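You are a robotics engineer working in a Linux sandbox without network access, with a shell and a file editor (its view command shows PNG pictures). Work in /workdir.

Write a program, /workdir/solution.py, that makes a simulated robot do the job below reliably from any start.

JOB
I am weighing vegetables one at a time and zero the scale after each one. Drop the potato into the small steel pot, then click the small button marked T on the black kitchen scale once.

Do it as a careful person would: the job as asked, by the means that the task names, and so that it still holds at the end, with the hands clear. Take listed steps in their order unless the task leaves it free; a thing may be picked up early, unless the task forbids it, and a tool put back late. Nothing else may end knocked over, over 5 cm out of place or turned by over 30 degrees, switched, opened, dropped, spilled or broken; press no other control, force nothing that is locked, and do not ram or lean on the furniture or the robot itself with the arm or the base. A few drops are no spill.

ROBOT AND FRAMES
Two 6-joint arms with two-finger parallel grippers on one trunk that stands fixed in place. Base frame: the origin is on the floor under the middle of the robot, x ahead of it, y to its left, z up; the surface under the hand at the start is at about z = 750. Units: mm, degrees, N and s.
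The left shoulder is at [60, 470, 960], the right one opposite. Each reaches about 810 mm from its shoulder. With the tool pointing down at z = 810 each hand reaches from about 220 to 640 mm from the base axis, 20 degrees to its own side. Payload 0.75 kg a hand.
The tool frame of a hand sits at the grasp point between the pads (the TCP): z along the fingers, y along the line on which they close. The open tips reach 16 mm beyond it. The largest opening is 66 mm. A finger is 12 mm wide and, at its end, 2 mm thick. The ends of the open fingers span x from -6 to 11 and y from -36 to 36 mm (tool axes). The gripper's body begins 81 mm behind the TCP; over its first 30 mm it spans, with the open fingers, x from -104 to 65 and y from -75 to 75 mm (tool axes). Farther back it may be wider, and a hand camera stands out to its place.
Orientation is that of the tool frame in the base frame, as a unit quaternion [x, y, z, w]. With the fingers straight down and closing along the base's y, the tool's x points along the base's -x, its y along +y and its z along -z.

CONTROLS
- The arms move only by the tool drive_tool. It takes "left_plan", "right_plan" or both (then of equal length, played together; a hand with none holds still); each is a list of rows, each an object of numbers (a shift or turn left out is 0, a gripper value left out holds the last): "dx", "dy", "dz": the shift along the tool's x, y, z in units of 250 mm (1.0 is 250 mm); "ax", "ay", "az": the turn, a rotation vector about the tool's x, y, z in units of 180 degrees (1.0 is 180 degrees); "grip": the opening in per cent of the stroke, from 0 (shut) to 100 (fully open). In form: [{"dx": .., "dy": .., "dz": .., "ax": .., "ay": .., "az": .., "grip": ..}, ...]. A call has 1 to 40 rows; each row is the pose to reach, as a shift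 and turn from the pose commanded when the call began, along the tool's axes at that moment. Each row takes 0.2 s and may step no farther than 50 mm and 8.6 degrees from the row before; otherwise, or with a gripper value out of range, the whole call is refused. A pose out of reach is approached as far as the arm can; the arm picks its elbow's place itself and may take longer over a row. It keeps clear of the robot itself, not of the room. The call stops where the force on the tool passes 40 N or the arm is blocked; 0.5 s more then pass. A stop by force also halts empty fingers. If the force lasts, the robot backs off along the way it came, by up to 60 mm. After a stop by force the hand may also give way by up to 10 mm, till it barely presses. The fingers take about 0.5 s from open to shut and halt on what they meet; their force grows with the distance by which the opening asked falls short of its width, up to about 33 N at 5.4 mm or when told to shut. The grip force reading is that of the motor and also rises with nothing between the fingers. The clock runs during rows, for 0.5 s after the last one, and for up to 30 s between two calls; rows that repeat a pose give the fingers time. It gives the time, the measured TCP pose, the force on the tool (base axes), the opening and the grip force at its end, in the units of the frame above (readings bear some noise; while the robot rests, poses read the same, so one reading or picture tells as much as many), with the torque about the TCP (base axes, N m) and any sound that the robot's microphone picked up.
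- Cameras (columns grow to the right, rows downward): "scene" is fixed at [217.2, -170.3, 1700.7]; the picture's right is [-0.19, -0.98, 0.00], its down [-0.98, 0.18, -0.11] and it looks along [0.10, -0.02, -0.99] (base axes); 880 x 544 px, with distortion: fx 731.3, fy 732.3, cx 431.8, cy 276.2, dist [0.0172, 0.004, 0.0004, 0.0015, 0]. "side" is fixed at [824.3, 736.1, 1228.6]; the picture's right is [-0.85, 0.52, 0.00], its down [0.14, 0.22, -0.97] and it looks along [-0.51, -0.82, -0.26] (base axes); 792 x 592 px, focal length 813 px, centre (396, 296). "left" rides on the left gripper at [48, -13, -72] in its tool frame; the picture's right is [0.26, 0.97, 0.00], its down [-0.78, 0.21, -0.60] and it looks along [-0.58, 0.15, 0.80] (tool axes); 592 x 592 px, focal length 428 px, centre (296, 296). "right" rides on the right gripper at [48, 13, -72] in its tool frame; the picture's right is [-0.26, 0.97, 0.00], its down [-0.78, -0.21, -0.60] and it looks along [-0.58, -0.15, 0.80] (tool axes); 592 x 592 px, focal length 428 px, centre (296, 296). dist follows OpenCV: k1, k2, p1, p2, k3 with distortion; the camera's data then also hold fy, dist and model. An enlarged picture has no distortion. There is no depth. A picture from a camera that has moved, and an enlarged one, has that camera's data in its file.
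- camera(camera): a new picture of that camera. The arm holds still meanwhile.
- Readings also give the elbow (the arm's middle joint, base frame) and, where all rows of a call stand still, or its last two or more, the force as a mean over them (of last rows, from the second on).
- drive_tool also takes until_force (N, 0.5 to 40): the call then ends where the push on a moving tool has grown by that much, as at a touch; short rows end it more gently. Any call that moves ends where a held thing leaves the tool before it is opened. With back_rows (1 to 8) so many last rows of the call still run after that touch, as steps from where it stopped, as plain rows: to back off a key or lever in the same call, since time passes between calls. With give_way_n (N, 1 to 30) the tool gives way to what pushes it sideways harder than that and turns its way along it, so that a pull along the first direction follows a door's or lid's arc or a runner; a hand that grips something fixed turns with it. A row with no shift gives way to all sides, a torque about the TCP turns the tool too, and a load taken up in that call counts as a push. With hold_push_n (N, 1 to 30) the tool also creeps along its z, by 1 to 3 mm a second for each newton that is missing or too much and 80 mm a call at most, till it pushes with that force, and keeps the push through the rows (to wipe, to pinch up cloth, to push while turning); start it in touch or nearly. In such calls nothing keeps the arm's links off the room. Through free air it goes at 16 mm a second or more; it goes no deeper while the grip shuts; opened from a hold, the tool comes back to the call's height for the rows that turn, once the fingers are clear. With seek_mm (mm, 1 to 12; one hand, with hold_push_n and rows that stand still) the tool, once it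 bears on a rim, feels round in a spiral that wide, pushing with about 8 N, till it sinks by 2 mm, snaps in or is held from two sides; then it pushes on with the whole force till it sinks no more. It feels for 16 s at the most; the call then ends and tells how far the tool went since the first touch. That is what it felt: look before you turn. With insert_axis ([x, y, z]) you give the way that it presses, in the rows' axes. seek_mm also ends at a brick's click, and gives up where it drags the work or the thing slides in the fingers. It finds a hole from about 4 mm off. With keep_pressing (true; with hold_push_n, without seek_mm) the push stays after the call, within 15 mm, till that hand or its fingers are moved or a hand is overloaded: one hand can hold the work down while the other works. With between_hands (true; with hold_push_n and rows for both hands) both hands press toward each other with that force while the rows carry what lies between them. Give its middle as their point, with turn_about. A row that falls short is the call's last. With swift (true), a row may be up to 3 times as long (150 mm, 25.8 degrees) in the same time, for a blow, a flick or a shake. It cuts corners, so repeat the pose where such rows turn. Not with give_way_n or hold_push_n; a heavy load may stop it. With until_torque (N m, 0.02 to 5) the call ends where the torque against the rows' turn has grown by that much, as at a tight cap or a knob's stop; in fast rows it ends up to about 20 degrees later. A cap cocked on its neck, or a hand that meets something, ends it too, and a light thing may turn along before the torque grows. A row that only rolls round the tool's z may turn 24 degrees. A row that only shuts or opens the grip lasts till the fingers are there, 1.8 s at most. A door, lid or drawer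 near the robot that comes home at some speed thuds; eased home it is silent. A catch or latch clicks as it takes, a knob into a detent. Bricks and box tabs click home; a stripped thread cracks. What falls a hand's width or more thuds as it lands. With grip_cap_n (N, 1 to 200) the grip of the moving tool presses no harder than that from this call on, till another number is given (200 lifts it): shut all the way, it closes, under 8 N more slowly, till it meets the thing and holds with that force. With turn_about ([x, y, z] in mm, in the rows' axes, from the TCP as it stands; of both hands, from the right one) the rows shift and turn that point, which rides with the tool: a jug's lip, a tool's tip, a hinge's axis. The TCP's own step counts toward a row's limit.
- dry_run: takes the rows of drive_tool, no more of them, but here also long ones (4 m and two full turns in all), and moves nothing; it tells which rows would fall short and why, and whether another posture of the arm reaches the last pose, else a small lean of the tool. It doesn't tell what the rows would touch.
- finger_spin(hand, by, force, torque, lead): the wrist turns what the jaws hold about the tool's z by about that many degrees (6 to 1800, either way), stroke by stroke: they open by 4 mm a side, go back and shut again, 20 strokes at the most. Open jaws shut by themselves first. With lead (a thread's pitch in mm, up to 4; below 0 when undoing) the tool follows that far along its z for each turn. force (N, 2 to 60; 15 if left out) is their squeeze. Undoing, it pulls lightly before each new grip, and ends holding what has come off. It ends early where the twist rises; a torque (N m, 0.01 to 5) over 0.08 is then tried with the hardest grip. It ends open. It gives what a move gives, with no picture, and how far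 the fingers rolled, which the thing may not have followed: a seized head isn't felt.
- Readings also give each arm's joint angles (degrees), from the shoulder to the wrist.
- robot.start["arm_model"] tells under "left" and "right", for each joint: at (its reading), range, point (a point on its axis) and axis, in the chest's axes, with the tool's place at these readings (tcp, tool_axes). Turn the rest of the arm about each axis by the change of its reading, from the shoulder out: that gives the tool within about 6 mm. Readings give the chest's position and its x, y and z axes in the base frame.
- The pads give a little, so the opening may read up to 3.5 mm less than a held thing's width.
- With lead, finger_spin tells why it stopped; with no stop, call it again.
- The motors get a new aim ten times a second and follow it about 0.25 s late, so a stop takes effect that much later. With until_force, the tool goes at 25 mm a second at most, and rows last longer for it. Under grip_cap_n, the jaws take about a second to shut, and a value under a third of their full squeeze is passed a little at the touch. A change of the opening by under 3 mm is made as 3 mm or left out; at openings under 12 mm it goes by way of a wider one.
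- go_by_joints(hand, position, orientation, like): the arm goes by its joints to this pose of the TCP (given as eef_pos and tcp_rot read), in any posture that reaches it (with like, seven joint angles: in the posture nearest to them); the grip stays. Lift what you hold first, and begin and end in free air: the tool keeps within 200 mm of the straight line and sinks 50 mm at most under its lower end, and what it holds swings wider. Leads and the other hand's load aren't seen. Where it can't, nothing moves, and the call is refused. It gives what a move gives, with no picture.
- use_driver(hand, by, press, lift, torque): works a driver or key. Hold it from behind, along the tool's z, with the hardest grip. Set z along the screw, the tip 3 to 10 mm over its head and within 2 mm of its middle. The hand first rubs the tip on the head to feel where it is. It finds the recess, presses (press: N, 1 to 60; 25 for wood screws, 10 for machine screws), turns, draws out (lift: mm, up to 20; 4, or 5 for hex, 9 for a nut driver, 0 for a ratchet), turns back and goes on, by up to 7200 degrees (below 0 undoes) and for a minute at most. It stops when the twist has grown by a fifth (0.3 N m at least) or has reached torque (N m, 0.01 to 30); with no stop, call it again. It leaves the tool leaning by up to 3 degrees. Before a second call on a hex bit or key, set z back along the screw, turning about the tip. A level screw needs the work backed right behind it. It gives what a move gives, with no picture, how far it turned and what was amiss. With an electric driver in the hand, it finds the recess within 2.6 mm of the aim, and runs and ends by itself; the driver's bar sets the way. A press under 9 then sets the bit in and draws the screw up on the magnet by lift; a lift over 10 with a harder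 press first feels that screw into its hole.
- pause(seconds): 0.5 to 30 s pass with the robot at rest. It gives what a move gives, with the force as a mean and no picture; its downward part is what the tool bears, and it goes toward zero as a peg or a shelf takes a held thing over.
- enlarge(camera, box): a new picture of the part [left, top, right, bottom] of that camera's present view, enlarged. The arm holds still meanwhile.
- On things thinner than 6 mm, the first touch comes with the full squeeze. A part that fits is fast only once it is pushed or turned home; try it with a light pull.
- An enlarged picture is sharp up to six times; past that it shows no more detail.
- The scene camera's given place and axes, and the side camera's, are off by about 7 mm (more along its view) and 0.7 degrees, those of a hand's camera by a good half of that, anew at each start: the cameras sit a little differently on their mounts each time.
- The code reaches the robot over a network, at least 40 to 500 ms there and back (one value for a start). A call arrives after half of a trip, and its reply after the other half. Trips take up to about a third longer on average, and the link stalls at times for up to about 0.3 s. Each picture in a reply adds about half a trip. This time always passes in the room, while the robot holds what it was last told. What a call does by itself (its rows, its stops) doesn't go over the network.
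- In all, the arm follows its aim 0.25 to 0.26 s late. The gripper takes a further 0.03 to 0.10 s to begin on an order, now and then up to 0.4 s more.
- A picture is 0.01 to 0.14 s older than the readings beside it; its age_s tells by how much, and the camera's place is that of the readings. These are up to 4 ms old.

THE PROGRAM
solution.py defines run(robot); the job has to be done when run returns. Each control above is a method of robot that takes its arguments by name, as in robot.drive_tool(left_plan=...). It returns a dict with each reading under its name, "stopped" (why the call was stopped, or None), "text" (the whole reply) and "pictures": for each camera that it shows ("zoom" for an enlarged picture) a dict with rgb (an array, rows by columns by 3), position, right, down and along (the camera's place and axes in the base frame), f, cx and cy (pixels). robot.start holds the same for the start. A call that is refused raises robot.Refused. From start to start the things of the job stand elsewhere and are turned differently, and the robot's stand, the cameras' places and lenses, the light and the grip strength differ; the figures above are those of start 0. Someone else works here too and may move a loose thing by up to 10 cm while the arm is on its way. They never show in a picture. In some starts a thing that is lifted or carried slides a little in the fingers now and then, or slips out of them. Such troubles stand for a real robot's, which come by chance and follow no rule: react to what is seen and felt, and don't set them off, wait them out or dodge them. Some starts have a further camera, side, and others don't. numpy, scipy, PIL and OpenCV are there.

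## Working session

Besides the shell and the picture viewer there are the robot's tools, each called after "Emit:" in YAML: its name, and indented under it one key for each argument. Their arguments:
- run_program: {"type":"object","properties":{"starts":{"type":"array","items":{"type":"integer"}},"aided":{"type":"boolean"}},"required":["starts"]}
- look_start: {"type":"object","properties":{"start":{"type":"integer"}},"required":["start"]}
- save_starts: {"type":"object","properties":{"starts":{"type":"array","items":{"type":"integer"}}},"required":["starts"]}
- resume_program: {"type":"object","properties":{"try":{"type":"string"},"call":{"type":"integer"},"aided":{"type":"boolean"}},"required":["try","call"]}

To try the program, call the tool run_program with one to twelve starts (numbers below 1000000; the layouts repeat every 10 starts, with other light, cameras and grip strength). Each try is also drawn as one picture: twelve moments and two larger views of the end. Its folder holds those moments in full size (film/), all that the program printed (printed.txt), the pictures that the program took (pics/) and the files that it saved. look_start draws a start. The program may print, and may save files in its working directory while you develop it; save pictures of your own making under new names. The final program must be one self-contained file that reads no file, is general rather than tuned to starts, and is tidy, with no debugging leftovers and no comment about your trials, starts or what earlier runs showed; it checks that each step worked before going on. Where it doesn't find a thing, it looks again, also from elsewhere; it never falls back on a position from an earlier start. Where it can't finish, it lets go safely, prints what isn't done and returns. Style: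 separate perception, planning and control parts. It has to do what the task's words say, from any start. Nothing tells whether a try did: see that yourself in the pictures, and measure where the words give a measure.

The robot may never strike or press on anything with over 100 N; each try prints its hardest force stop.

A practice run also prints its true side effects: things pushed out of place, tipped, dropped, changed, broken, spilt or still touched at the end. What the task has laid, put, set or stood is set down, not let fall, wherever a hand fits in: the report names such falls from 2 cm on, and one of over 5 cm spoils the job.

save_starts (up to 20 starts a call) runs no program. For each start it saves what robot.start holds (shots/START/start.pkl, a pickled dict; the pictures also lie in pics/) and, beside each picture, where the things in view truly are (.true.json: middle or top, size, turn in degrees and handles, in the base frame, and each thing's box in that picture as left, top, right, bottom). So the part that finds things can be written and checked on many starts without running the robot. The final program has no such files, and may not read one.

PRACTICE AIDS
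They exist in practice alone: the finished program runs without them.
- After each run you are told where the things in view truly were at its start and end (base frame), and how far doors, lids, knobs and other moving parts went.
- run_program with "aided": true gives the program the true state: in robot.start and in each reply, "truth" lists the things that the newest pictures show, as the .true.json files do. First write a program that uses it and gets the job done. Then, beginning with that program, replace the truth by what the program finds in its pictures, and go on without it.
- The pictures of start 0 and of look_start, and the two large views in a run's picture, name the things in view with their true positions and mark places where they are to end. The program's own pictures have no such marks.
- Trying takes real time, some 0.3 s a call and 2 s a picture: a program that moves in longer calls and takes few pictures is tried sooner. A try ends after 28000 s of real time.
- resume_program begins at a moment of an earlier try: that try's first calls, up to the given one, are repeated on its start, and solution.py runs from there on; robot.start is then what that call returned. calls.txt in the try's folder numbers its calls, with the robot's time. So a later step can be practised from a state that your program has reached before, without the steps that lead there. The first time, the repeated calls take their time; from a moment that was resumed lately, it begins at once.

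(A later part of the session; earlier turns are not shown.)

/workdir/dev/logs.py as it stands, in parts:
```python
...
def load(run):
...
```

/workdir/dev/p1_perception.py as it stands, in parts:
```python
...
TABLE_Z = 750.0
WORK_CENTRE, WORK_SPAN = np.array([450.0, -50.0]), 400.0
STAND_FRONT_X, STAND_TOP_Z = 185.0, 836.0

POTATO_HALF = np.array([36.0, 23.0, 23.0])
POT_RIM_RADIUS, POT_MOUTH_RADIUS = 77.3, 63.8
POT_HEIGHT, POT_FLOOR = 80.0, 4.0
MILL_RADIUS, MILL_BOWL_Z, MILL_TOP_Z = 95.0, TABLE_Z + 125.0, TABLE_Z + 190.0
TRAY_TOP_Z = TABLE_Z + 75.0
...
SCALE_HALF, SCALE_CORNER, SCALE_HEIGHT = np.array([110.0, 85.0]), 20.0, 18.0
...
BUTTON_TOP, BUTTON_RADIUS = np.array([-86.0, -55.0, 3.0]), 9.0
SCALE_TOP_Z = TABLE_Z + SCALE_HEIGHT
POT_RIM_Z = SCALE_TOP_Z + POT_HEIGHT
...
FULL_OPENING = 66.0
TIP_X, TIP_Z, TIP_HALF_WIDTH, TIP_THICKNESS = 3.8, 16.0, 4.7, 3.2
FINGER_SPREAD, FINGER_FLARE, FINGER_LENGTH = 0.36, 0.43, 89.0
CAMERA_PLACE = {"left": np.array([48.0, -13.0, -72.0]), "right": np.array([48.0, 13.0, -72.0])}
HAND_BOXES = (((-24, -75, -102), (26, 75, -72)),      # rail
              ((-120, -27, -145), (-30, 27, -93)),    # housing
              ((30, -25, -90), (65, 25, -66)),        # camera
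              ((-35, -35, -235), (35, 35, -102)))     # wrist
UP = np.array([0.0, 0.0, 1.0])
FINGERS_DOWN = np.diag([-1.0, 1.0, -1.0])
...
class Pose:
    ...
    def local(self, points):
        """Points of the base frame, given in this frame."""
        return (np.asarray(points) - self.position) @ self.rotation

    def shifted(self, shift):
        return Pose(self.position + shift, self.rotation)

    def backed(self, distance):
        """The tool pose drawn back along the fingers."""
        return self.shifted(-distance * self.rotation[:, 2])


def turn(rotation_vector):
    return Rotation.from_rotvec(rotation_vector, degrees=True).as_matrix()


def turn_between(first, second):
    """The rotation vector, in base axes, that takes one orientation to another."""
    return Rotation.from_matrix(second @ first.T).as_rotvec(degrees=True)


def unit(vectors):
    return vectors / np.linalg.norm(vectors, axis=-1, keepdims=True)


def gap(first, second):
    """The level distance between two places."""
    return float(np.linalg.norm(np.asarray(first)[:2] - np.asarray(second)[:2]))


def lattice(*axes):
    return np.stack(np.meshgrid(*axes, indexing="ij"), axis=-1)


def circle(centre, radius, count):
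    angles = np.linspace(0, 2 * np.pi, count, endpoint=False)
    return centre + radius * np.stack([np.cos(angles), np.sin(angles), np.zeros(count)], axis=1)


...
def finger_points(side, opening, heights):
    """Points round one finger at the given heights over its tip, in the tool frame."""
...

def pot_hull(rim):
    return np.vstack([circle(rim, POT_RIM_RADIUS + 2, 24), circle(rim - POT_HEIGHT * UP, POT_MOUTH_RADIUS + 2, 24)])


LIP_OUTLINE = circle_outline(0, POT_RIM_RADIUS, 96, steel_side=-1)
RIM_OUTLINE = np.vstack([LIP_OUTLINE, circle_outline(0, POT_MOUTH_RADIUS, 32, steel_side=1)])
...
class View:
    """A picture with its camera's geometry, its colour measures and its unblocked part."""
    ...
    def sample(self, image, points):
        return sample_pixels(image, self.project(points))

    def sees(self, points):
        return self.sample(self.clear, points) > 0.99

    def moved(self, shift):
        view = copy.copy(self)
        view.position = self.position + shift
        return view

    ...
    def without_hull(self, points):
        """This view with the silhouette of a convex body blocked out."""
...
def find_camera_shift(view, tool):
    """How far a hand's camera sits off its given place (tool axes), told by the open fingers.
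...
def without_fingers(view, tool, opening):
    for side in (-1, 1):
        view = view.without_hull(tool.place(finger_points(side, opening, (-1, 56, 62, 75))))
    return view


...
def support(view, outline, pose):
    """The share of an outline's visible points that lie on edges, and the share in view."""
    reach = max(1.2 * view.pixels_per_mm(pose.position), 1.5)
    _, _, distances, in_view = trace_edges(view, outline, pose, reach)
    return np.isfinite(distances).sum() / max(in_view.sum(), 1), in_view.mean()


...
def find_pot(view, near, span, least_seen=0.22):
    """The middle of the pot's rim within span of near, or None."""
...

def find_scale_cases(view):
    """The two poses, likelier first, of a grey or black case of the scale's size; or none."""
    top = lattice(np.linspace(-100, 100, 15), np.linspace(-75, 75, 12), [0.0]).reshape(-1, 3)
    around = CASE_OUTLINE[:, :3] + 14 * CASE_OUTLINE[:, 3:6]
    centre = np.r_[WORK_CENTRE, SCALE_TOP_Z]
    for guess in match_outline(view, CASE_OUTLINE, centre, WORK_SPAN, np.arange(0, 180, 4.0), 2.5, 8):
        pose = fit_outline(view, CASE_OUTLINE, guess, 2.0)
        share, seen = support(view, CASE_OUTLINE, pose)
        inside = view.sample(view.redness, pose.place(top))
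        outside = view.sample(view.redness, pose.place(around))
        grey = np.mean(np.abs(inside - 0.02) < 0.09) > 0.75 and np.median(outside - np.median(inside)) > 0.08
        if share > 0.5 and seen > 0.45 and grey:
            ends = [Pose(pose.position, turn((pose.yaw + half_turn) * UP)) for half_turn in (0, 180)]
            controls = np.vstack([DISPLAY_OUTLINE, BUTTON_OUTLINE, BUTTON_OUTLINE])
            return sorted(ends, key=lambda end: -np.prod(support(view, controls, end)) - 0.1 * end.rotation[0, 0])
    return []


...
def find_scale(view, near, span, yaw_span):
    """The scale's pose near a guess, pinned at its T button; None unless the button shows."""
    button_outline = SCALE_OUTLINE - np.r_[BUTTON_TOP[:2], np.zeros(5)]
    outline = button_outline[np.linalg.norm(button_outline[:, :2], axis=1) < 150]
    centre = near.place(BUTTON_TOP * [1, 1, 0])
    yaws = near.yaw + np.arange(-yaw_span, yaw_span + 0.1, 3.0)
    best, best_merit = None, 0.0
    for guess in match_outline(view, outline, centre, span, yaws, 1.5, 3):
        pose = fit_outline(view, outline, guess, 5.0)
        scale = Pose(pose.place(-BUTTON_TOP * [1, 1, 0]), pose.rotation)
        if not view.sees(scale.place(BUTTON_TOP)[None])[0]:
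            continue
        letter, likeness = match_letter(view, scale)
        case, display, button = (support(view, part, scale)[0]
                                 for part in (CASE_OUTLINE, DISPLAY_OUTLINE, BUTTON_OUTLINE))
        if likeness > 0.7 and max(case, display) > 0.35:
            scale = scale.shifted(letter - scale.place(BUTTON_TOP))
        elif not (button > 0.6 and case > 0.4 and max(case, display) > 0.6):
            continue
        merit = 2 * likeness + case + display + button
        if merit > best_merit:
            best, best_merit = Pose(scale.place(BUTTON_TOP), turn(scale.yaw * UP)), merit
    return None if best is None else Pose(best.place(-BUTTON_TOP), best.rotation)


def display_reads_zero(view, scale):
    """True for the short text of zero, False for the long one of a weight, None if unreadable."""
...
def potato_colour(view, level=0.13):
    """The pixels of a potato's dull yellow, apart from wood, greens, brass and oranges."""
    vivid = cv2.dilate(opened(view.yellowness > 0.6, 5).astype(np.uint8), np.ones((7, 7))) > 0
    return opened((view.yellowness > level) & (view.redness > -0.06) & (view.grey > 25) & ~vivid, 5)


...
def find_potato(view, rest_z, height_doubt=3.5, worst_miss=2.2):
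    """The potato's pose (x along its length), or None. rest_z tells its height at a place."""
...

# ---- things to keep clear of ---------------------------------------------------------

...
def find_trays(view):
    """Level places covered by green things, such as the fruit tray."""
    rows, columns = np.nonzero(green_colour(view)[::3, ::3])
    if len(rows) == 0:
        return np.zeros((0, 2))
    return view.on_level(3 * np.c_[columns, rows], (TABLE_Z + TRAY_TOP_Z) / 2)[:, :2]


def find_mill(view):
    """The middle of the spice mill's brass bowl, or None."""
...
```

View /workdir/dev/v.png

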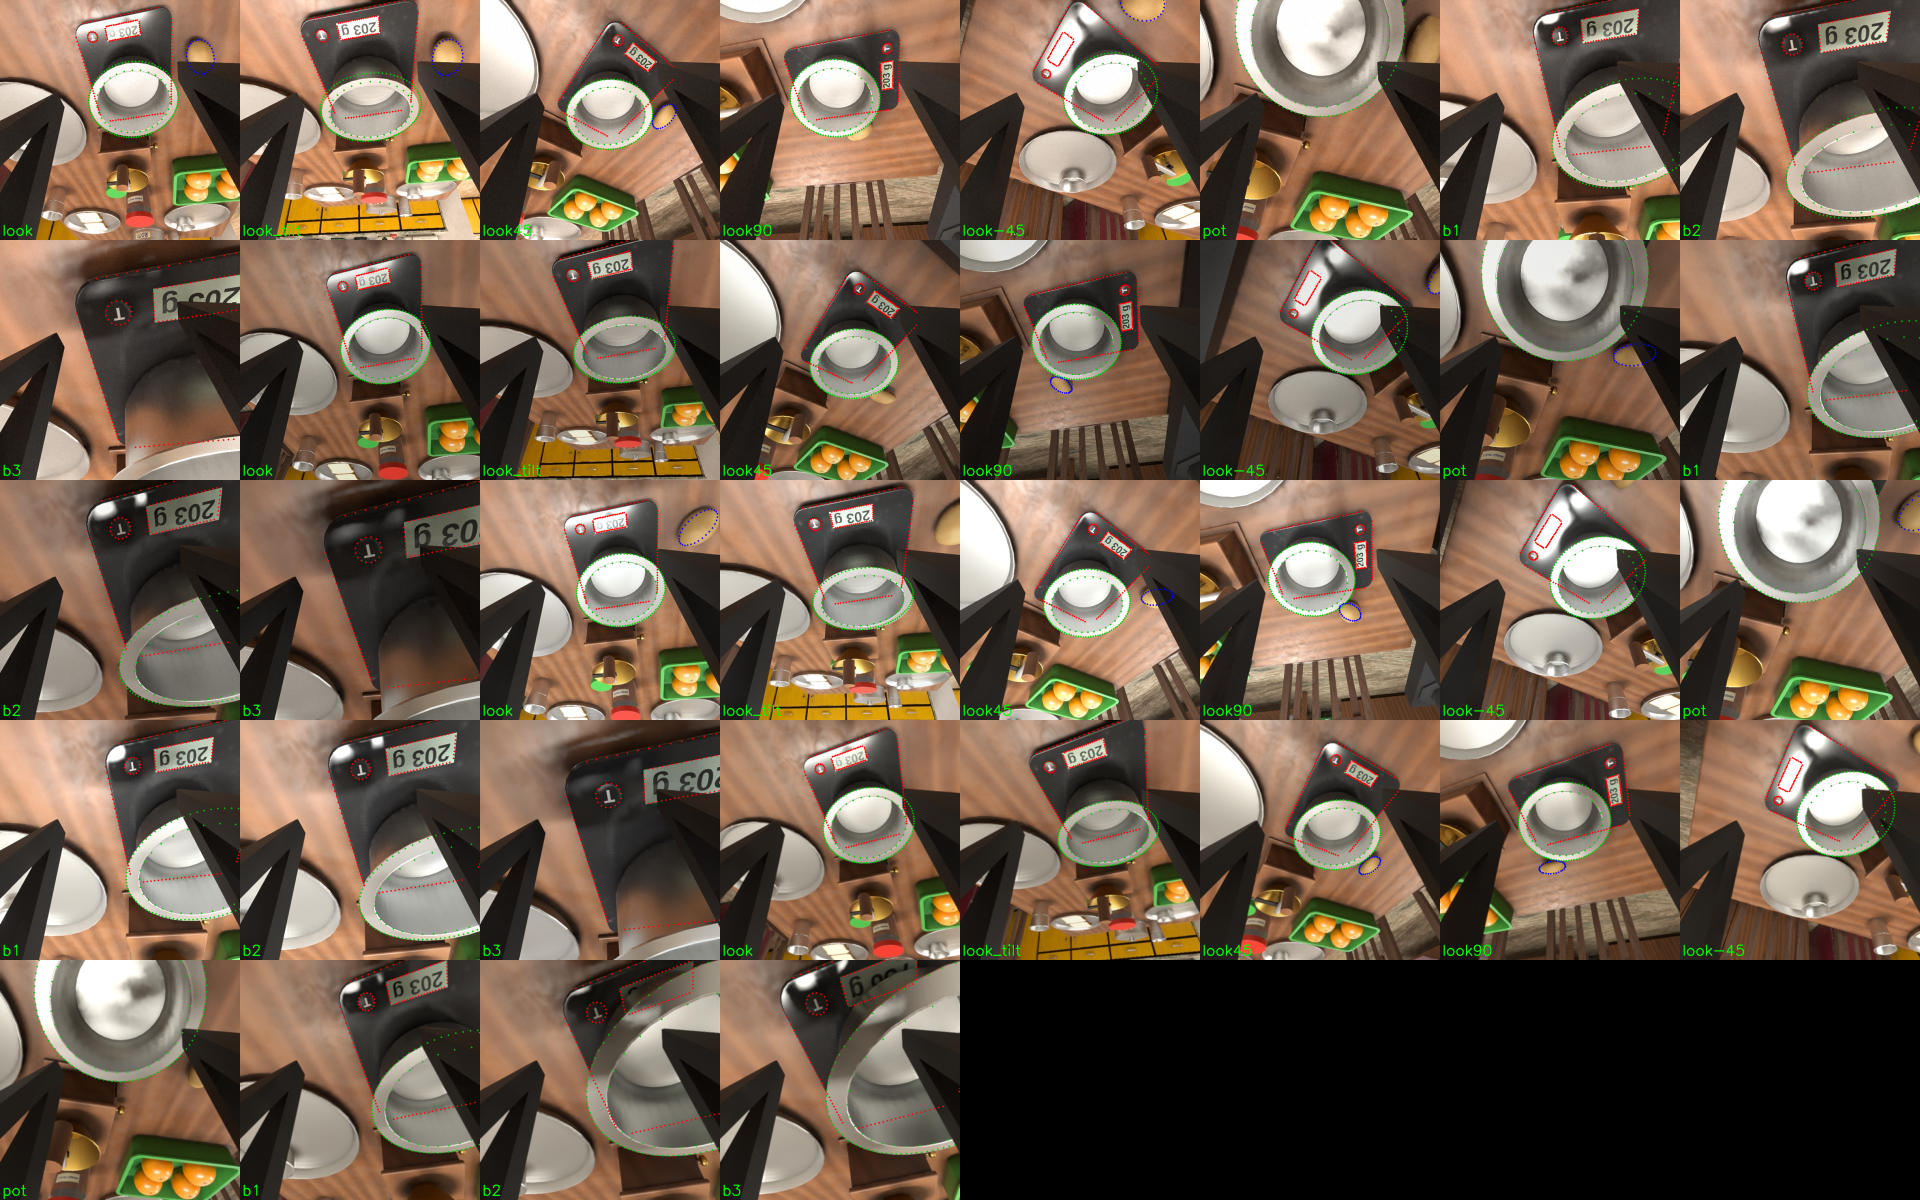

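```bash
cd /workdir && python - <<'E'
import pickle,json,numpy as np
L=pickle.load(open('runs/004_start9/log.pkl','rb'))
for tag,r in L:
    if 'click' in r.get('text',''): print(tag,{k:v for k,v in r.items() if k not in('pictures','truth')})
s=pickle.load(open('shots/3/start.pkl','rb'))
print([k for k in s]); print(json.dumps(s['arm_model']['right'])); print(json.dumps(s['arm_model']['left']))
for i in range(20):
    s=pickle.load(open(f'shots/{i}/start.pkl','rb')); T={}
    for c in s['pictures']:
        for t in json.load(open(f'shots/{i}/pics/000_{c}.true.json'))['things']: T[t['name']]=t
    print(i,T['kitchen scale']['centre'],np.round(s['pictures']['scene']['position']),s['left_eef_pos'],s['right_eef_pos'],s['chest position'])
for n,t in T.items(): print(n,t.get('centre'),t.get('size'),t.get('foot_top_z'))
E
cat runs/004_start9/printed.txt | tail -20
```

```text
press {'stopped': "stopped in row 9 (right hand): the force on the tool changed by as much as was asked; the commanded pose now lies on the row's line, as far along as the tool got", 'text': "time_s: 40.2\nleft_eef_pos: [329.4, 379.5, 1058.6]\nleft_tcp_rot: [-0.003, 1.0, -0.004, -0.006]\nleft_wrist_force: [-0.4, 0.1, 0.5]\nleft_moment: [-0.08, -0.06, -0.02]\nleft_opening: 66.1\nleft_grasp_force: 0.1\nleft_joint angles: [18.1, -13.8, 0.0, 105.2, 0.6, 89.2, 18.3]\nleft_elbow: [47.1, 473.9, 1266.1]\nright_eef_pos: [333.2, -165.2, 784.9]\nright_tcp_rot: [0.0, 1.0, 0.001, -0.002]\nright_wrist_force: [-2.9, -3.1, 0.2]\nright_moment: [0.25, -0.31, 0.01]\nright_opening: 0.0\nright_grasp_force: 16.4\nright_joint angles: [48.0, 28.6, 0.0, 106.0, 0.4, 45.5, 47.8]\nright_elbow: [191.0, -323.9, 1195.1]\nright joints allow a turn about the tool's z of: [120.0, -220.0]\nchest position: [-0.0, -0.1, 960.1]\nchest axes: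 [[1.0, 0.0, 0.0], [0.0, 1.0, 0.0], [0.0, 0.0, 1.0]]\nheard: click\nstopped in row 9 (right hand): the force on the tool changed by as much as was asked; the commanded pose now lies on the row's line, as far along as the tool got", 'time_s': 40.2, 'left_eef_pos': [329.4, 379.5, 1058.6], 'left_tcp_rot': [-0.003, 1.0, -0.004, -0.006], 'left_wrist_force': [-0.4, 0.1, 0.5], 'left_moment': [-0.08, -0.06, -0.02], 'left_opening': 66.1, 'left_grasp_force': 0.1, 'left_joint angles': [18.1, -13.8, 0.0, 105.2, 0.6, 89.2, 18.3], 'left_elbow': [47.1, 473.9, 1266.1], 'right_eef_pos': [333.2, -165.2, 784.9], 'right_tcp_rot': [0.0, 1.0, 0.001, -0.002], 'right_wrist_force': [-2.9, -3.1, 0.2], 'right_moment': [0.25, -0.31, 0.01], 'right_opening': 0.0, 'right_grasp_force': 16.4, 'right_joint angles': [48.0, 28.6, 0.0, 106.0, 0.4, 45.5, 47.8], 'right_elbow': [191.0, -323.9, 1195.1], "right joints allow a turn about the tool's z of": [120.0, -220.0], 'chest position': [-0.0, -0.1, 960.1], 'chest axes': [[1.0, 0.0, 0.0], [0.0, 1.0, 0.0], [0.0, 0.0, 1.0]], 'heard': 'click', 'stopped in row 9 (right hand)': "the force on the tool changed by as much as was asked; the commanded pose now lies on the row's line, as far along as the tool got"}
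['stopped', 'text', 'time_s', 'left_eef_pos', 'left_tcp_rot', 'left_wrist_force', 'left_moment', 'left_opening', 'left_grasp_force', 'left_joint angles', 'left_elbow', 'right_eef_pos', 'right_tcp_rot', 'right_wrist_force', 'right_moment', 'right_opening', 'right_grasp_force', 'right_joint angles', 'right_elbow', 'chest position', 'chest axes', 'pictures', 'arm_model']
{"at": [49.4, 2.01, 0.0, 78.87, 0.02, 99.76, 49.36], "range": [[-175.0, 175.0], [-104.0, 70.0], [0.0, 0.0], [2.0, 178.0], [-175.0, 175.0], [-105.0, 126.0], [-175.0, 175.0]], "point": [[60.0, -470.0, -48.1], [60.0, -470.0, 0.0], [60.0, -470.0, 0.0], [105.6, -416.8, 297.7], [234.1, -266.9, 329.5], [298.3, -192.0, 345.3], [297.5, -192.8, 240.6]], "axis": [[0.0, 0.0, 1.0], [-0.7593, 0.6508, 0.0], [0.0, 0.0, 0.0], [-0.7593, 0.6508, 0.0], [0.6425, 0.7496, 0.1586], [-0.7593, 0.6507, 0.0004], [-0.0075, -0.0081, -0.9999]], "slides": [false, false, false, false, false, false, false], "tcp": [296.9, -193.6, 145.6], "tool_axes": [[-1.0, 0.0, 0.0067], [0.0, 1.0, -0.0081], [-0.0067, -0.0081, -0.9999]]}
{"at": [61.25, 23.06, 0.0, 57.39, 0.01, 100.39, 61.21], "range": [[-175.0, 175.0], [-104.0, 70.0], [0.0, 0.0], [2.0, 178.0], [-175.0, 175.0], [-105.0, 126.0], [-175.0, 175.0]], "point": [[60.0, 470.0, -48.0], [60.0, 470.0, 0.0], [60.0, 470.0, 0.0], [142.9, 318.9, 252.7], [237.7, 146.0, 285.9], [285.2, 59.6, 302.5], [284.4, 60.9, 197.8]], "axis": [[0.0, 0.0, -1.0], [0.8767, 0.481, 0.0], [0.0, 0.0, 0.0], [0.8767, 0.481, 0.0], [-0.4743, 0.8646, -0.166], [0.8768, 0.4809, -0.0003], [0.0073, -0.0127, 0.9999]], "slides": [false, false, false, false, false, false, false], "tcp": [283.8, 62.1, 102.8], "tool_axes": [[-1.0, -0.0002, 0.0065], [-0.0001, 0.9999, 0.0127], [-0.0065, 0.0127, -0.9999]]}
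0 [420.0, -160.0, 759.0] [ 217. -170. 1701.] [353.7, 26.8, 1033.0] [394.3, -404.7, 1119.6] [0.0, 0.1, 959.9]
1 [370.0, -110.0, 759.0] [-110.   -4. 1990.] [288.5, 29.8, 1082.1] [310.4, -280.7, 1147.2] [0.1, 0.1, 960.1]
2 [370.0, -110.0, 759.0] [  60. -131. 1690.] [338.9, 104.4, 1033.8] [371.0, -267.1, 1036.1] [-0.1, 0.0, 959.9]
3 [370.0, -110.0, 759.0] [  48.  -93. 1660.] [283.8, 62.3, 1062.8] [297.1, -193.7, 1105.5] [0.1, 0.1, 959.9]
4 [420.0, -60.0, 759.0] [ 413.  -91. 1673.] [274.5, 93.7, 1092.4] [325.9, -138.9, 1035.3] [-0.1, -0.1, 959.9]
5 [470.0, -160.0, 759.0] [ 418. -232. 1727.] [349.7, 57.0, 1033.0] [396.6, -357.4, 1091.9] [-0.2, -0.1, 960.0]
6 [420.0, -110.0, 759.0] [ 124.  -74. 1672.] [351.2, 45.8, 1033.0] [306.7, -177.4, 1108.5] [0.2, -0.0, 960.1]
7 [420.0, -110.0, 759.0] [ 209. -139. 1699.] [338.6, 104.3, 1033.9] [364.1, -206.2, 1035.9] [-0.0, 0.0, 960.0]
8 [420.0, -160.0, 759.0] [ 145. -319. 1661.] [354.2, 20.3, 1031.8] [408.8, -406.2, 1080.8] [-0.3, 0.1, 960.0]
9 [420.0, -110.0, 759.0] [  64. -153. 1659.] [288.7, 32.0, 1086.0] [357.4, -217.5, 1035.3] [-0.0, -0.1, 960.1]
10 [420.0, -160.0, 759.0] [ 136. -184. 1659.] [354.0, 19.8, 1033.0] [318.1, -271.5, 1096.9] [0.1, -0.1, 960.1]
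11 [370.0, -110.0, 759.0] [ 152. -135. 1678.] [346.0, 75.6, 1033.2] [282.0, -214.5, 1139.9] [-0.2, -0.1, 960.0]
12 [370.0, -110.0, 759.0] [ -29.  -34. 1653.] [340.6, 98.2, 1034.2] [354.1, -222.8, 1066.4] [-0.1, 0.0, 959.8]
13 [370.0, -110.0, 759.0] [ 202. -117. 1681.] [343.8, 85.5, 1034.1] [283.9, -212.0, 1131.9] [0.2, 0.1, 959.9]
14 [420.0, -60.0, 759.0] [ 105.  134. 1629.] [322.4, 146.6, 1035.2] [356.2, -219.9, 1067.0] [0.1, 0.0, 960.1]
15 [470.0, -160.0, 759.0] [ 536.  -50. 1696.] [350.5, 50.3, 1032.8] [289.4, -204.8, 1132.6] [-0.0, -0.0, 960.0]
16 [420.0, -110.0, 759.0] [ 570. -190. 1632.] [277.8, 82.7, 1083.8] [319.7, -269.5, 1063.6] [0.1, 0.1, 960.0]
17 [420.0, -110.0, 759.0] [ 364.  -97. 1713.] [351.2, 47.6, 1033.3] [347.3, -234.1, 1074.0] [-0.1, -0.2, 960.0]
18 [420.0, -160.0, 759.0] [ 217. -107. 1680.] [289.7, 11.5, 1032.6] [388.8, -363.3, 1071.0] [-0.0, 0.1, 959.9]
19 [420.0, -110.0, 759.0] [ -15.  234. 1968.] [351.6, 44.4, 1033.3] [289.0, -204.9, 1109.8] [0.1, 0.1, 960.1]
potato [298.0, 37.0, 772.0] [72.0, 52.0, 44.0] [750.0, 794.0]
small steel pot [438.0, -110.0, 808.0] [130.0, 130.0, 80.0] [768.0, 848.0]
kitchen scale tare button [334.0, -165.0, 769.0] None None
spice mill crank [566.0, -150.0, 909.0] None None
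kitchen scale [420.0, -110.0, 759.0] [170.0, 220.0, 18.0] [750.0, 768.0]
box spice mill [630.0, -150.0, 816.0] [140.0, 140.0, 132.0] [750.0, 882.0]
spice mill drawer [630.0, -128.0, 774.0] None None
time_s: 40.2
left_eef_pos: [329.4, 379.5, 1058.6]
left_tcp_rot: [-0.003, 1.0, -0.004, -0.006]
left_wrist_force: [-0.4, 0.1, 0.5]
left_moment: [-0.08, -0.06, -0.02]
left_opening: 66.1
left_grasp_force: ... nts allow a turn about the tool's z of: [120.0, -220.0]
chest position: [-0.0, -0.1, 960.1]
chest axes: [[1.0, 0.0, 0.0], [0.0, 1.0, 0.0], [0.0, 0.0, 1.0]]
heard: click
stopped in row 9 (right hand): the force on the tool changed by as much as was asked; the commanded pose now lies on the row's line, as far along as the tool got
up right t 41.9 err [ -2.4  -3.5 -11.3] [-1.1  1.  -0.1] F [-1.6, -1.3, -8.3] open 0.0 16.7 stop None []
ment: [0.29, -0.2, 0.0]
right_opening: 0.0
right_grasp_force: 16.7
right_joint angles: [48.0, 17.4, 0.0, 100.7, 0.0, 63.4, 48.0]
right_elbow: [157.9, -360.9, 1229.0]
right joints allow a turn about the tool's z of: [120.0, -220.0]
chest position: [-0.0, -0.1, 960.1]
chest axes: [[1.0, 0.0, 0.0], [0.0, 1.0, 0.0], [0.0, 0.0, 1.0]]
```

```bash
cd /workdir && cat > dev/p2_planning.py <<'E'


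# ======================================================================================
# Planning: from the places of things to poses of a hand
# ======================================================================================

HOVER_Z, HIGH_Z = POT_RIM_Z + 72.0, 1010.0
GREATEST_STRETCH = 592.0
AMPLE_ROOM = 14.0


class Setback(Exception):
    """A step did not go as planned; the robot has to look anew."""


def box_distance(*excess):
    """Signed distance to a box, from how far points lie beyond each pair of its faces."""
    excess = np.stack(np.broadcast_arrays(*excess))
    return np.linalg.norm(np.maximum(excess, 0), axis=0) + np.minimum(excess.max(axis=0), 0)


@dataclass
class World:
    """What is known of the table; None stands for a thing not found."""
    potato: Pose = None
    potato_in_pot: bool = False
    pot: np.ndarray = None
    scale: Pose = None
    mill: np.ndarray = None
    trays: np.ndarray = None

    def shift(self, shift):
        self.potato = self.potato and self.potato.shifted(shift)
        self.scale = self.scale and self.scale.shifted(shift)
        self.pot, self.mill, self.trays = (None if places is None else places + shift[:places.shape[-1]]
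                                           for places in (self.pot, self.mill, self.trays))

    def resting_z(self, place):
        """The height of the potato's middle if it lay at a place."""
        on_scale = self.scale is not None and (np.abs(self.scale.local(place)[:2]) < SCALE_HALF).all()
        return (SCALE_TOP_Z if on_scale else TABLE_Z) + POTATO_HEIGHT / 2

    def room(self, points, into_pot=False):
        """How far points keep off the things, beyond the margin that each thing needs."""
        x, y, z = np.moveaxis(points, -1, 0)
        rooms = [box_distance(x - STAND_FRONT_X, z - STAND_TOP_Z) - 12]
        if self.pot is not None:
            radius, height = np.hypot(x - self.pot[0], y - self.pot[1]), z - self.pot[2]
            if into_pot:
                rooms += [box_distance(POT_MOUTH_RADIUS - radius, height) - 2]
            else:
                rooms += [box_distance(radius - POT_MOUTH_RADIUS - 1, height) - 4,
                          box_distance(radius - POT_RIM_RADIUS, np.abs(height + 2) - 2) - 6]
        if self.scale is not None:
            along, across, height = np.moveaxis(self.scale.local(points), -1, 0)
            rooms += [box_distance(np.abs(along) - SCALE_HALF[0], np.abs(across) - SCALE_HALF[1], height) - 3]
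        if self.mill is not None:
            radius = np.hypot(x - self.mill[0], y - self.mill[1])
            rooms += [box_distance(radius - MILL_RADIUS, z - MILL_TOP_Z) - 6]
        if self.trays is not None:
            distance, _ = cKDTree(self.trays).query(points[..., :2], distance_upper_bound=80)
            rooms += [box_distance(np.minimum(distance, 80) - 10, z - TRAY_TOP_Z) - 8]
        return np.min(rooms, axis=0)


class ArmModel:
    """One arm's kinematics, from the robot's own description of it."""

    def __init__(self, start, hand):
        model = {key: np.array(value, float) for key, value in start["arm_model"][hand].items()}
        chest = Pose(np.array(start["chest position"]), np.array(start["chest axes"]).T)
        self.hand = hand
        self.moving = model["range"][:, 1] > model["range"][:, 0]
        self.at, self.limits = model["at"][self.moving], model["range"][self.moving]
        self.points = chest.place(model["point"][self.moving])
        self.axes = unit(model["axis"][self.moving] @ chest.rotation.T)
        tool_axes = Rotation.from_matrix(chest.rotation @ model["tool_axes"].T).as_matrix()
        self.tool = Pose(chest.place(model["tcp"]), tool_axes)
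        self.shoulder = self.points[1]

    def forward(self, joints):
        """The tool's pose and the Jacobian."""
        rotation, shift, axes, points = np.eye(3), np.zeros(3), [], []
        for step, axis, point in zip(turn(self.axes * (joints - self.at)[:, None]), self.axes, self.points):
            axes.append(rotation @ axis)
            points.append(rotation @ point + shift)
            shift = shift + rotation @ (point - step @ point)
            rotation = rotation @ step
        pose = Pose(rotation @ self.tool.position + shift, rotation @ self.tool.rotation)
        return pose, np.hstack([np.radians(np.cross(axes, pose.position - points)), axes]).T

    def solve(self, pose, joints):
        """The joints near the given ones that bring the tool to a pose, or None."""
        for _ in range(40):
            reached, jacobian = self.forward(joints)
            miss = np.r_[pose.position - reached.position, turn_between(reached.rotation, pose.rotation)]
            if np.abs(miss).max() < 0.01:
                return joints
            step = np.linalg.lstsq(jacobian, miss, rcond=None)[0]
            joints = joints + step * min(1.0, 15 / np.abs(step).max())
        return None

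    def posture(self, pose):
        """The joints for a pose, with the elbow up, the wrist bent down and limits to spare; or None."""
        joints = self.at.copy()
        joints[0] += self.axes[0, 2] * (heading(pose.backed(WRIST_BACK).position - self.shoulder)
                                        - heading(self.tool.position - self.shoulder))
        joints[5] += self.axes[5, 2] * (pose.yaw - self.forward(joints)[0].yaw)
        joints = self.solve(pose, joints)
        if joints is None:
            return None
        joints = (joints + 180) % 360 - 180
        spare = np.minimum(joints - self.limits[:, 0], self.limits[:, 1] - joints).min() > 6
        return joints if spare and joints[4] > 22 and abs(joints[3]) < 90 else None

    def reaches(self, positions, rotations):
        wrists = positions - WRIST_BACK * rotations[..., 2]
        return np.linalg.norm(wrists - self.shoulder, axis=-1) < GREATEST_STRETCH

    def line(self, joints, goal, shares):
        """Poses on the straight way to a goal; the tool turns as it would joint by joint."""
        start, goal_joints = self.forward(joints)[0], self.posture(goal)
        if goal_joints is None:
            raise Setback(f"the {self.hand} arm can't reach the next pose")
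        for share in shares:
            between = joints + share * (goal_joints - joints)
            position = start.position + share * (goal.position - start.position)
            yield Pose(position, self.forward(between)[0].rotation), between


def heading(vector):
    return np.degrees(np.arctan2(vector[1], vector[0]))


def orientations(yaws, leans):
    """Tool orientations with the housing toward each yaw and the fingers leaning any way."""
    ways = circle(0, 1, 18)
    fingers = np.vstack([-UP] + [np.sin(lean) * ways - np.cos(lean) * UP for lean in np.radians(leans)])
    angles = np.radians(yaws)
    ahead = np.stack([np.cos(angles), np.sin(angles), 0 * angles], axis=1)
    y = unit(np.cross(ahead[:, None], fingers))
    z = np.broadcast_to(fingers, y.shape)
    return np.stack([np.cross(y, z), y, z], axis=-1).reshape(-1, 3, 3), np.repeat(yaws, len(fingers))


def lean_of(rotations):
    return np.degrees(np.arccos(np.clip(-rotations[..., 2, 2], -1, 1)))


def hover_distance(positions, rotations):
    return np.maximum((HOVER_Z - positions[..., 2]) / -rotations[..., 2, 2], 0)


def hover_over(pose):
    """The pose drawn back along the fingers till it is above the pot."""
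    return pose.backed(hover_distance(pose.position, pose.rotation))


def choose_pose(world, model, now, positions, rotations, costs, body, into_pot=False):
    """The cheapest pose that the arm reaches along the fingers with room for the hand.

    Gives the pose and its cost, or None and infinity.
    """
    turning = np.degrees(Rotation.from_matrix(rotations @ now.rotation.T).magnitude())
    costs = costs + 0.8 * np.minimum(turning / 14, 1) ** 2 + turning / 180
    ways_in = -hover_distance(positions, rotations)[:, None] * rotations[..., 2]
    in_reach = model.reaches(positions, rotations) & model.reaches(positions + ways_in, rotations)
    order = [k for k in np.argsort(costs) if in_reach[k] and np.isfinite(costs[k])]

    best, best_cost = None, np.inf
    for batch in np.array_split(np.array(order, int), len(order) // 60 + 1):
        if len(batch) == 0 or costs[batch[0]] >= best_cost:
            break
        points = positions[batch, None] + body @ rotations[batch].transpose(0, 2, 1)
        room = np.min([world.room(points + share * ways_in[batch, None], into_pot).min(axis=1)
                       for share in (0, 0.12, 0.3, 0.55, 1)], axis=0)
        totals = np.where(room > 0, costs[batch] + 8 * np.maximum(1 - room / AMPLE_ROOM, 0) ** 2, np.inf)
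        for total, k in sorted(zip(totals, batch)):
            pose = Pose(positions[k], rotations[k])
            if total < best_cost and all(model.posture(one) is not None for one in (pose, hover_over(pose))):
                best, best_cost = pose, total
    return best, best_cost


def plan_grasp(world, model, now):
    """Jaws across the potato's length and past its middle, with the tips just off the table."""
    skews = np.array([0, -10, 10, -20, 20])
    rotations, yaws = orientations(world.potato.yaw + np.r_[skews, skews + 180], np.arange(5, 46, 5))
    skew = (yaws - world.potato.yaw + 90) % 180 - 90
    roll = np.degrees(np.arcsin(np.abs(rotations[:, 2, 1])))

    tips = np.vstack([finger_points(side, FULL_OPENING, [0]) for side in (-1, 1)]) - [TIP_X, 0, 0]
    lowest_tip = (rotations[:, 2] @ tips.T).min(axis=1) + POTATO_HEIGHT / 2
    ahead = np.maximum((5.0 - lowest_tip) / -rotations[:, 2, 2], 2.0)
    positions = world.potato.position - TIP_X * rotations[..., 0] - ahead[:, None] * rotations[..., 2]

    costs = (lean_of(rotations) / 20) ** 2 + (roll / 14) ** 2 + (skew / 14) ** 2 + ((ahead - 2) / 4) ** 2
    costs[ahead > 12] = np.inf
    return choose_pose(world, model, now, positions, rotations, costs, hand_points(model.hand, FULL_OPENING))


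def plan_release(world, model, now, opening):
    """The held potato in the middle of the pot, as deep as the opened fingers fit."""
    rotations, _ = orientations(now.yaw + np.arange(0, 360, 15), np.arange(4, 25, 4))
    depths = np.repeat([28.0, 20.0, 12.0, 4.0], len(rotations))
    rotations = np.tile(rotations, (4, 1, 1))
    middle = np.array([TIP_X, 0, 0]) - 0.7 * depths[:, None] * UP
    positions = world.pot - 0.3 * depths[:, None] * UP - np.einsum("nij,nj->ni", rotations, middle)
    costs = (lean_of(rotations) / 10) ** 2 + (28 - depths) / 8
    body = np.vstack([hand_points(model.hand, opening), HELD_POTATO])
    return choose_pose(world, model, now, positions, rotations, costs, body, into_pot=True)


def plan_set_down(world, model, now, grasp, other_shoulder):
    """The held potato back on the table as it lay, on a free spot near the other arm."""
    spots = lattice(np.arange(270.0, 451, 20), np.arange(-40.0, 131, 15), [grasp.position[2] + 1]).reshape(-1, 3)
    rotations = np.repeat(turn(np.arange(-90, 91, 15)[:, None] * UP) @ grasp.rotation, len(spots), axis=0)
    positions = np.tile(spots, (len(rotations) // len(spots), 1))
    cramped = np.maximum(75 - world.room(positions), 0)
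    costs = np.linalg.norm(positions - other_shoulder, axis=1) / 25 + (cramped / 15) ** 2
    body = np.vstack([hand_points(model.hand, FULL_OPENING), HELD_POTATO[:-1]])
    return choose_pose(world, model, now, positions, rotations, costs, body)


def plan_press(world, model, now, clearance):
    """Shut fingers poised clearance over the T button, leaning away from the pot if it is near."""
    button = world.scale.place(BUTTON_TOP)
    toward_pot = heading(world.pot - button)
    rotations, yaws = orientations(toward_pot + np.arange(-90, 91, 15), np.arange(5, 51, 5))
    tips = np.vstack([finger_points(side, 0, [0]) for side in (-1, 1)])
    heights = rotations[:, 2] @ tips.T
    weights = np.exp(heights.min(axis=1, keepdims=True) - heights)
    touching = weights @ tips / weights.sum(axis=1, keepdims=True)
    positions = button + clearance * UP - np.einsum("nij,nj->ni", rotations, touching)

    costs = (lean_of(rotations) / 18) ** 2 + ((yaws - toward_pot) / 45) ** 2
    body = hand_points(model.hand, 0, from_height=20)
    return choose_pose(world, model, now, positions, rotations, costs, np.vstack([body, body + clearance * UP]))


def raised(model, pose):
    """A pose lifted over everything on the table, and drawn in till the arm reaches it."""
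    pose = pose.shifted(max(HIGH_Z - pose.position[2], 0) * UP)
    while not model.reaches(pose.position, pose.rotation):
        pose = pose.shifted(5 * unit((model.shoulder - pose.position) * [1, 1, 0]))
    return pose


def plan_route(world, model, joints, goal):
    """The stops on a free way between two poses that lie above the pot."""
    body = np.vstack([hand_points(model.hand, FULL_OPENING), HELD_POTATO])
    way = np.array([pose.place(body) for pose, _ in model.line(joints, goal, np.linspace(0, 1, 25))])
    room = world.room(way).min(axis=1)
    if room.min() >= min(AMPLE_ROOM, room[0], room[-1]) - 1:
        return [goal]
    return [raised(model, model.forward(joints)[0]), raised(model, goal), goal]


def lined_up(pose, goal):
    """Whether a goal lies straight ahead along the fingers."""
    aside = np.linalg.norm(goal.local(pose.position)[:2])
    return aside < 11 and np.linalg.norm(turn_between(pose.rotation, goal.rotation)) < 9
E
cat > dev/p3_control.py <<'E'


# ======================================================================================
# Control: moving an arm and taking pictures
# ======================================================================================

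# A joint starts to move only once its aim leads it by this much, because of friction.
JOINT_PLAY = np.array([0.12, 0.9, 0.45, 0.08, 0.23, 0.2])
RESTING_LEAD = np.array([0.0, 0.45, 0.0, 0.0, 0.0, 0.0])
ROW_SHIFT, ROW_TURN, CALL_ROWS = 25.0, 4.5, 32
GENTLE_ROW_SHIFT = 10.0
GRIP_FORCE = 20.0


class Arm:
    """One arm: its readings, its moves with the joints' play made up for, and its camera."""

    def __init__(self, robot, hand):
        self.robot, self.hand = robot, hand
        self.model = ArmModel(robot.start, hand)
        self.readings = robot.start
        self.lead = RESTING_LEAD
        self.camera_shift, self.camera_trust = np.zeros(3), 0.35

    @property
    def pose(self):
        return Pose(np.array(self.readings[f"{self.hand}_eef_pos"]),
                    Rotation.from_quat(self.readings[f"{self.hand}_tcp_rot"]).as_matrix())

    @property
    def joints(self):
        read = np.array(self.readings[f"{self.hand}_joint angles"])[self.model.moving]
        solved = self.model.solve(self.pose, read)
        return read if solved is None else solved

    @property
    def opening(self):
        return self.readings[f"{self.hand}_opening"]

    def hulls(self):
        """Convex bodies that hold the hand and the arm's links."""
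        cube = lattice(*[(-1, 1)] * 3).reshape(-1, 3)
        boxes = [self.pose.place((low + high) / 2 + cube * ((high - low) / 2 + 8))
                 for low, high in np.array(HAND_BOXES)]
        fingers = [self.pose.place(finger_points(side, self.opening, (0, 56, 90))) for side in (-1, 1)]
        knots = [self.pose.backed(WRIST_BACK).position, self.readings[f"{self.hand}_elbow"], self.model.shoulder]
        return boxes + fingers + [np.vstack([first + 40 * cube, second + 40 * cube])
                                  for first, second in zip(knots, knots[1:])]

    def look(self):
        """The hand camera's view, placed by the fingers whenever they show better than before."""
        view = View(self.robot.camera(camera=self.hand)["pictures"][self.hand])
        if self.opening > FULL_OPENING - 1 and self.camera_trust < 0.95:
            shift, trust = find_camera_shift(view, self.pose)
            if trust > self.camera_trust:
                self.camera_shift, self.camera_trust = shift, trust
        return without_fingers(view.moved(self.pose.rotation @ self.camera_shift), self.pose, self.opening)

    def set_opening(self, opening):
        """Open or shut the jaws, with a grip that is firm but not full."""
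        if abs(self.opening - opening) > 2.5:
            rows = [{"grip": float(min(100 * opening / FULL_OPENING, 100))}] * 3
            self.readings = self.robot.drive_tool(**{f"{self.hand}_plan": rows}, grip_cap_n=GRIP_FORCE)

    def follow(self, way):
        """Drive along (pose, rough joints) pairs, a row for each; False if it was stopped."""
        first = joints = self.joints
        aim, lead, rows = self.model.forward(joints + self.lead)[0], self.lead, []
        travel = np.zeros(6)
        for pose, rough in way:
            following = self.model.solve(pose, rough)
            if following is None:
                raise Setback(f"the {self.hand} arm's way leaves its reach")
            lead = np.clip(lead + np.clip(6 * (following - joints), -JOINT_PLAY, JOINT_PLAY), -JOINT_PLAY, JOINT_PLAY)
            joints, travel = following, np.maximum(travel, np.abs(following - first))
            target = self.model.forward(joints + lead)[0]
            twist = turn_between(aim.rotation, target.rotation) @ aim.rotation
            values = np.r_[aim.local(target.position) / 250, twist / 180]
            rows.append(dict(zip(("dx", "dy", "dz", "ax", "ay", "az"), map(float, values))))

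        self.readings = self.robot.drive_tool(**{f"{self.hand}_plan": rows + rows[-1:]})
        if self.readings["stopped"]:
            self.lead = RESTING_LEAD
            return False
        sliding = (np.abs(lead) >= JOINT_PLAY) & (np.abs(self.joints - first) > 0.1)
        self.lead = np.where(sliding, lead, np.clip(lead + joints - self.joints, -JOINT_PLAY, JOINT_PLAY))
        return True

    def move(self, goal, row_shift=ROW_SHIFT, tolerance=8.0):
        """Go straight to a pose, with up to two corrections to come within tolerance."""
        for _ in range(3):
            rows = np.inf
            while rows > CALL_ROWS:
                rows = self.rows_to(goal, row_shift)
                shares = np.linspace(0, 1, rows + 1)[1:CALL_ROWS + 1]
                if not self.follow(self.model.line(self.joints, goal, shares)):
                    raise Setback(f"the {self.hand} arm was stopped on its way")
            if np.linalg.norm(self.pose.position - goal.position) < tolerance:
                return
        if np.linalg.norm(self.pose.position - goal.position) > tolerance + 8:
            raise Setback(f"the {self.hand} arm did not get to its goal")

    def rows_to(self, goal, row_shift):
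        turns = [pose.rotation for pose, _ in self.model.line(self.joints, goal, np.linspace(0, 1, 9))]
        turning = 8 * max(np.linalg.norm(turn_between(*pair)) for pair in zip(turns, turns[1:]))
        distance = np.linalg.norm(goal.position - self.pose.position)
        return int(np.ceil(max(distance / row_shift, turning / ROW_TURN, 2)))

    def tap(self, depth):
        """Aim depth straight down and come back at once; the soft joints bound the push.

        Tells whether a click was heard.
        """
        start, joints = self.pose, self.joints
        depths = np.r_[np.linspace(0, depth, int(depth / 4) + 1)[1:], depth, depth / 2, 0, -8]
        self.follow((start.shifted(-down * UP), joints) for down in depths)
        return "click" in str(self.readings.get("heard", ""))
E
cat > dev/p4_job.py <<'E'


# ======================================================================================
# The job
# ======================================================================================

ATTEMPTS = 10
SAME_PLACE = 15.0
HELD_WIDTHS = (30.0, 62.0)
PRESS_CLEARANCE = 12.0
PRESS_OVERTRAVELS = (11.0, 16.0, 23.0, 31.0)

# Where a hand waits and looks from, as (x, y, z, yaw); the first ones leave the scene camera's view free.
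PARKING = {"left": (330, 380, 1050, -35), "right": (330, -380, 1050, 35)}
LOOKOUTS = (("right", PARKING["right"]), ("left", PARKING["left"]),
            ("right", (280, -130, 1070, 10)), ("left", (300, 120, 1050, -20)),
            ("right", (450, -300, 1030, 100)), ("left", (480, 220, 1030, -110)),
            ("right", (300, -200, 1070, -50)))


def upright(x, y, z, yaw):
    return Pose(np.array([x, y, z], float), turn(yaw * UP) @ FINGERS_DOWN)


class Job:
    def __init__(self, robot):
        self.robot = robot
        self.arms = {hand: Arm(robot, hand) for hand in ("left", "right")}
        self.world = World()
        self.scene_shift = np.zeros(3)
        self.sighting = None
        self.grasp = None
        self.presses = 0
        self.dropped = self.clicked = False

    # ---- getting about ---------------------------------------------------------------

    def withdraw(self, arm):
        """Draw the hand back along its fingers till it is above the pot."""
        if arm.pose.position[2] < HOVER_Z - 12:
            arm.move(hover_over(arm.pose), 1.5 * GENTLE_ROW_SHIFT)

    def travel(self, arm, goal):
        self.withdraw(arm)
        for stop in plan_route(self.world, arm.model, arm.joints, goal):
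            arm.move(stop)

    def park(self, arm):
        parking = upright(*PARKING[arm.hand])
        if np.linalg.norm(arm.pose.position - parking.position) > 20:
            self.travel(arm, parking)
        if not self.holds(arm):
            arm.set_opening(FULL_OPENING)

    def close_in(self, arm, plan, look, distances):
        """Near a planned pose by stages, looking and planning anew at each; gives that pose."""
        def planned():
            goal, _ = plan()
            if goal is None:
                raise Setback(f"the {arm.hand} hand has no room or reach for its next step")
            return goal

        goal, stage = planned(), 0
        for _ in range(len(distances) + 7):
            if stage == 0:
                self.travel(arm, hover_over(goal))
            else:
                arm.move(goal.backed(distances[stage - 1]), GENTLE_ROW_SHIFT, tolerance=4.0)
            look(stage)
            goal = planned()
            stage = stage + 1 if lined_up(arm.pose, goal) else 0
            if stage > len(distances):
                return goal
        raise Setback(f"the {arm.hand} hand could not line up with its goal")

    # ---- keeping track of things -----------------------------------------------------

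    def scene_view(self):
        view = View(self.robot.camera(camera="scene")["pictures"]["scene"]).moved(self.scene_shift)
        for arm in self.arms.values():
            for hull in arm.hulls():
                view = view.without_hull(hull)
        return view

    def align(self, shift):
        """Shift all that is known, and the scene camera, into agreement with the hand's camera."""
        shift = shift * [1, 1, 0]
        self.world.shift(shift)
        self.scene_shift = self.scene_shift + shift

    def survey(self):
        """Stand back and find everything anew; what the scene camera misses, the hands look for."""
        for arm in self.arms.values():
            self.park(arm)
        want_potato = not self.dropped and not any(map(self.holds, self.arms.values()))
        found = World()

        def complete():
            potato_known = found.potato is not None or found.potato_in_pot or not want_potato
            return potato_known and found.pot is not None and (found.scale is not None or self.clicked)

        recognise(self.scene_view(), found, want_potato)
        for count, (hand, place) in enumerate(LOOKOUTS):
            if complete() and (found.mill is not None or count > 1):
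                break
            arm = self.arms[hand]
            self.travel(arm, upright(*place))
            recognise(arm.look(), found, want_potato)
            self.park(arm)
        if not complete():
            raise Setback("the potato, the pot or the scale is nowhere to be seen")

        self.world = found
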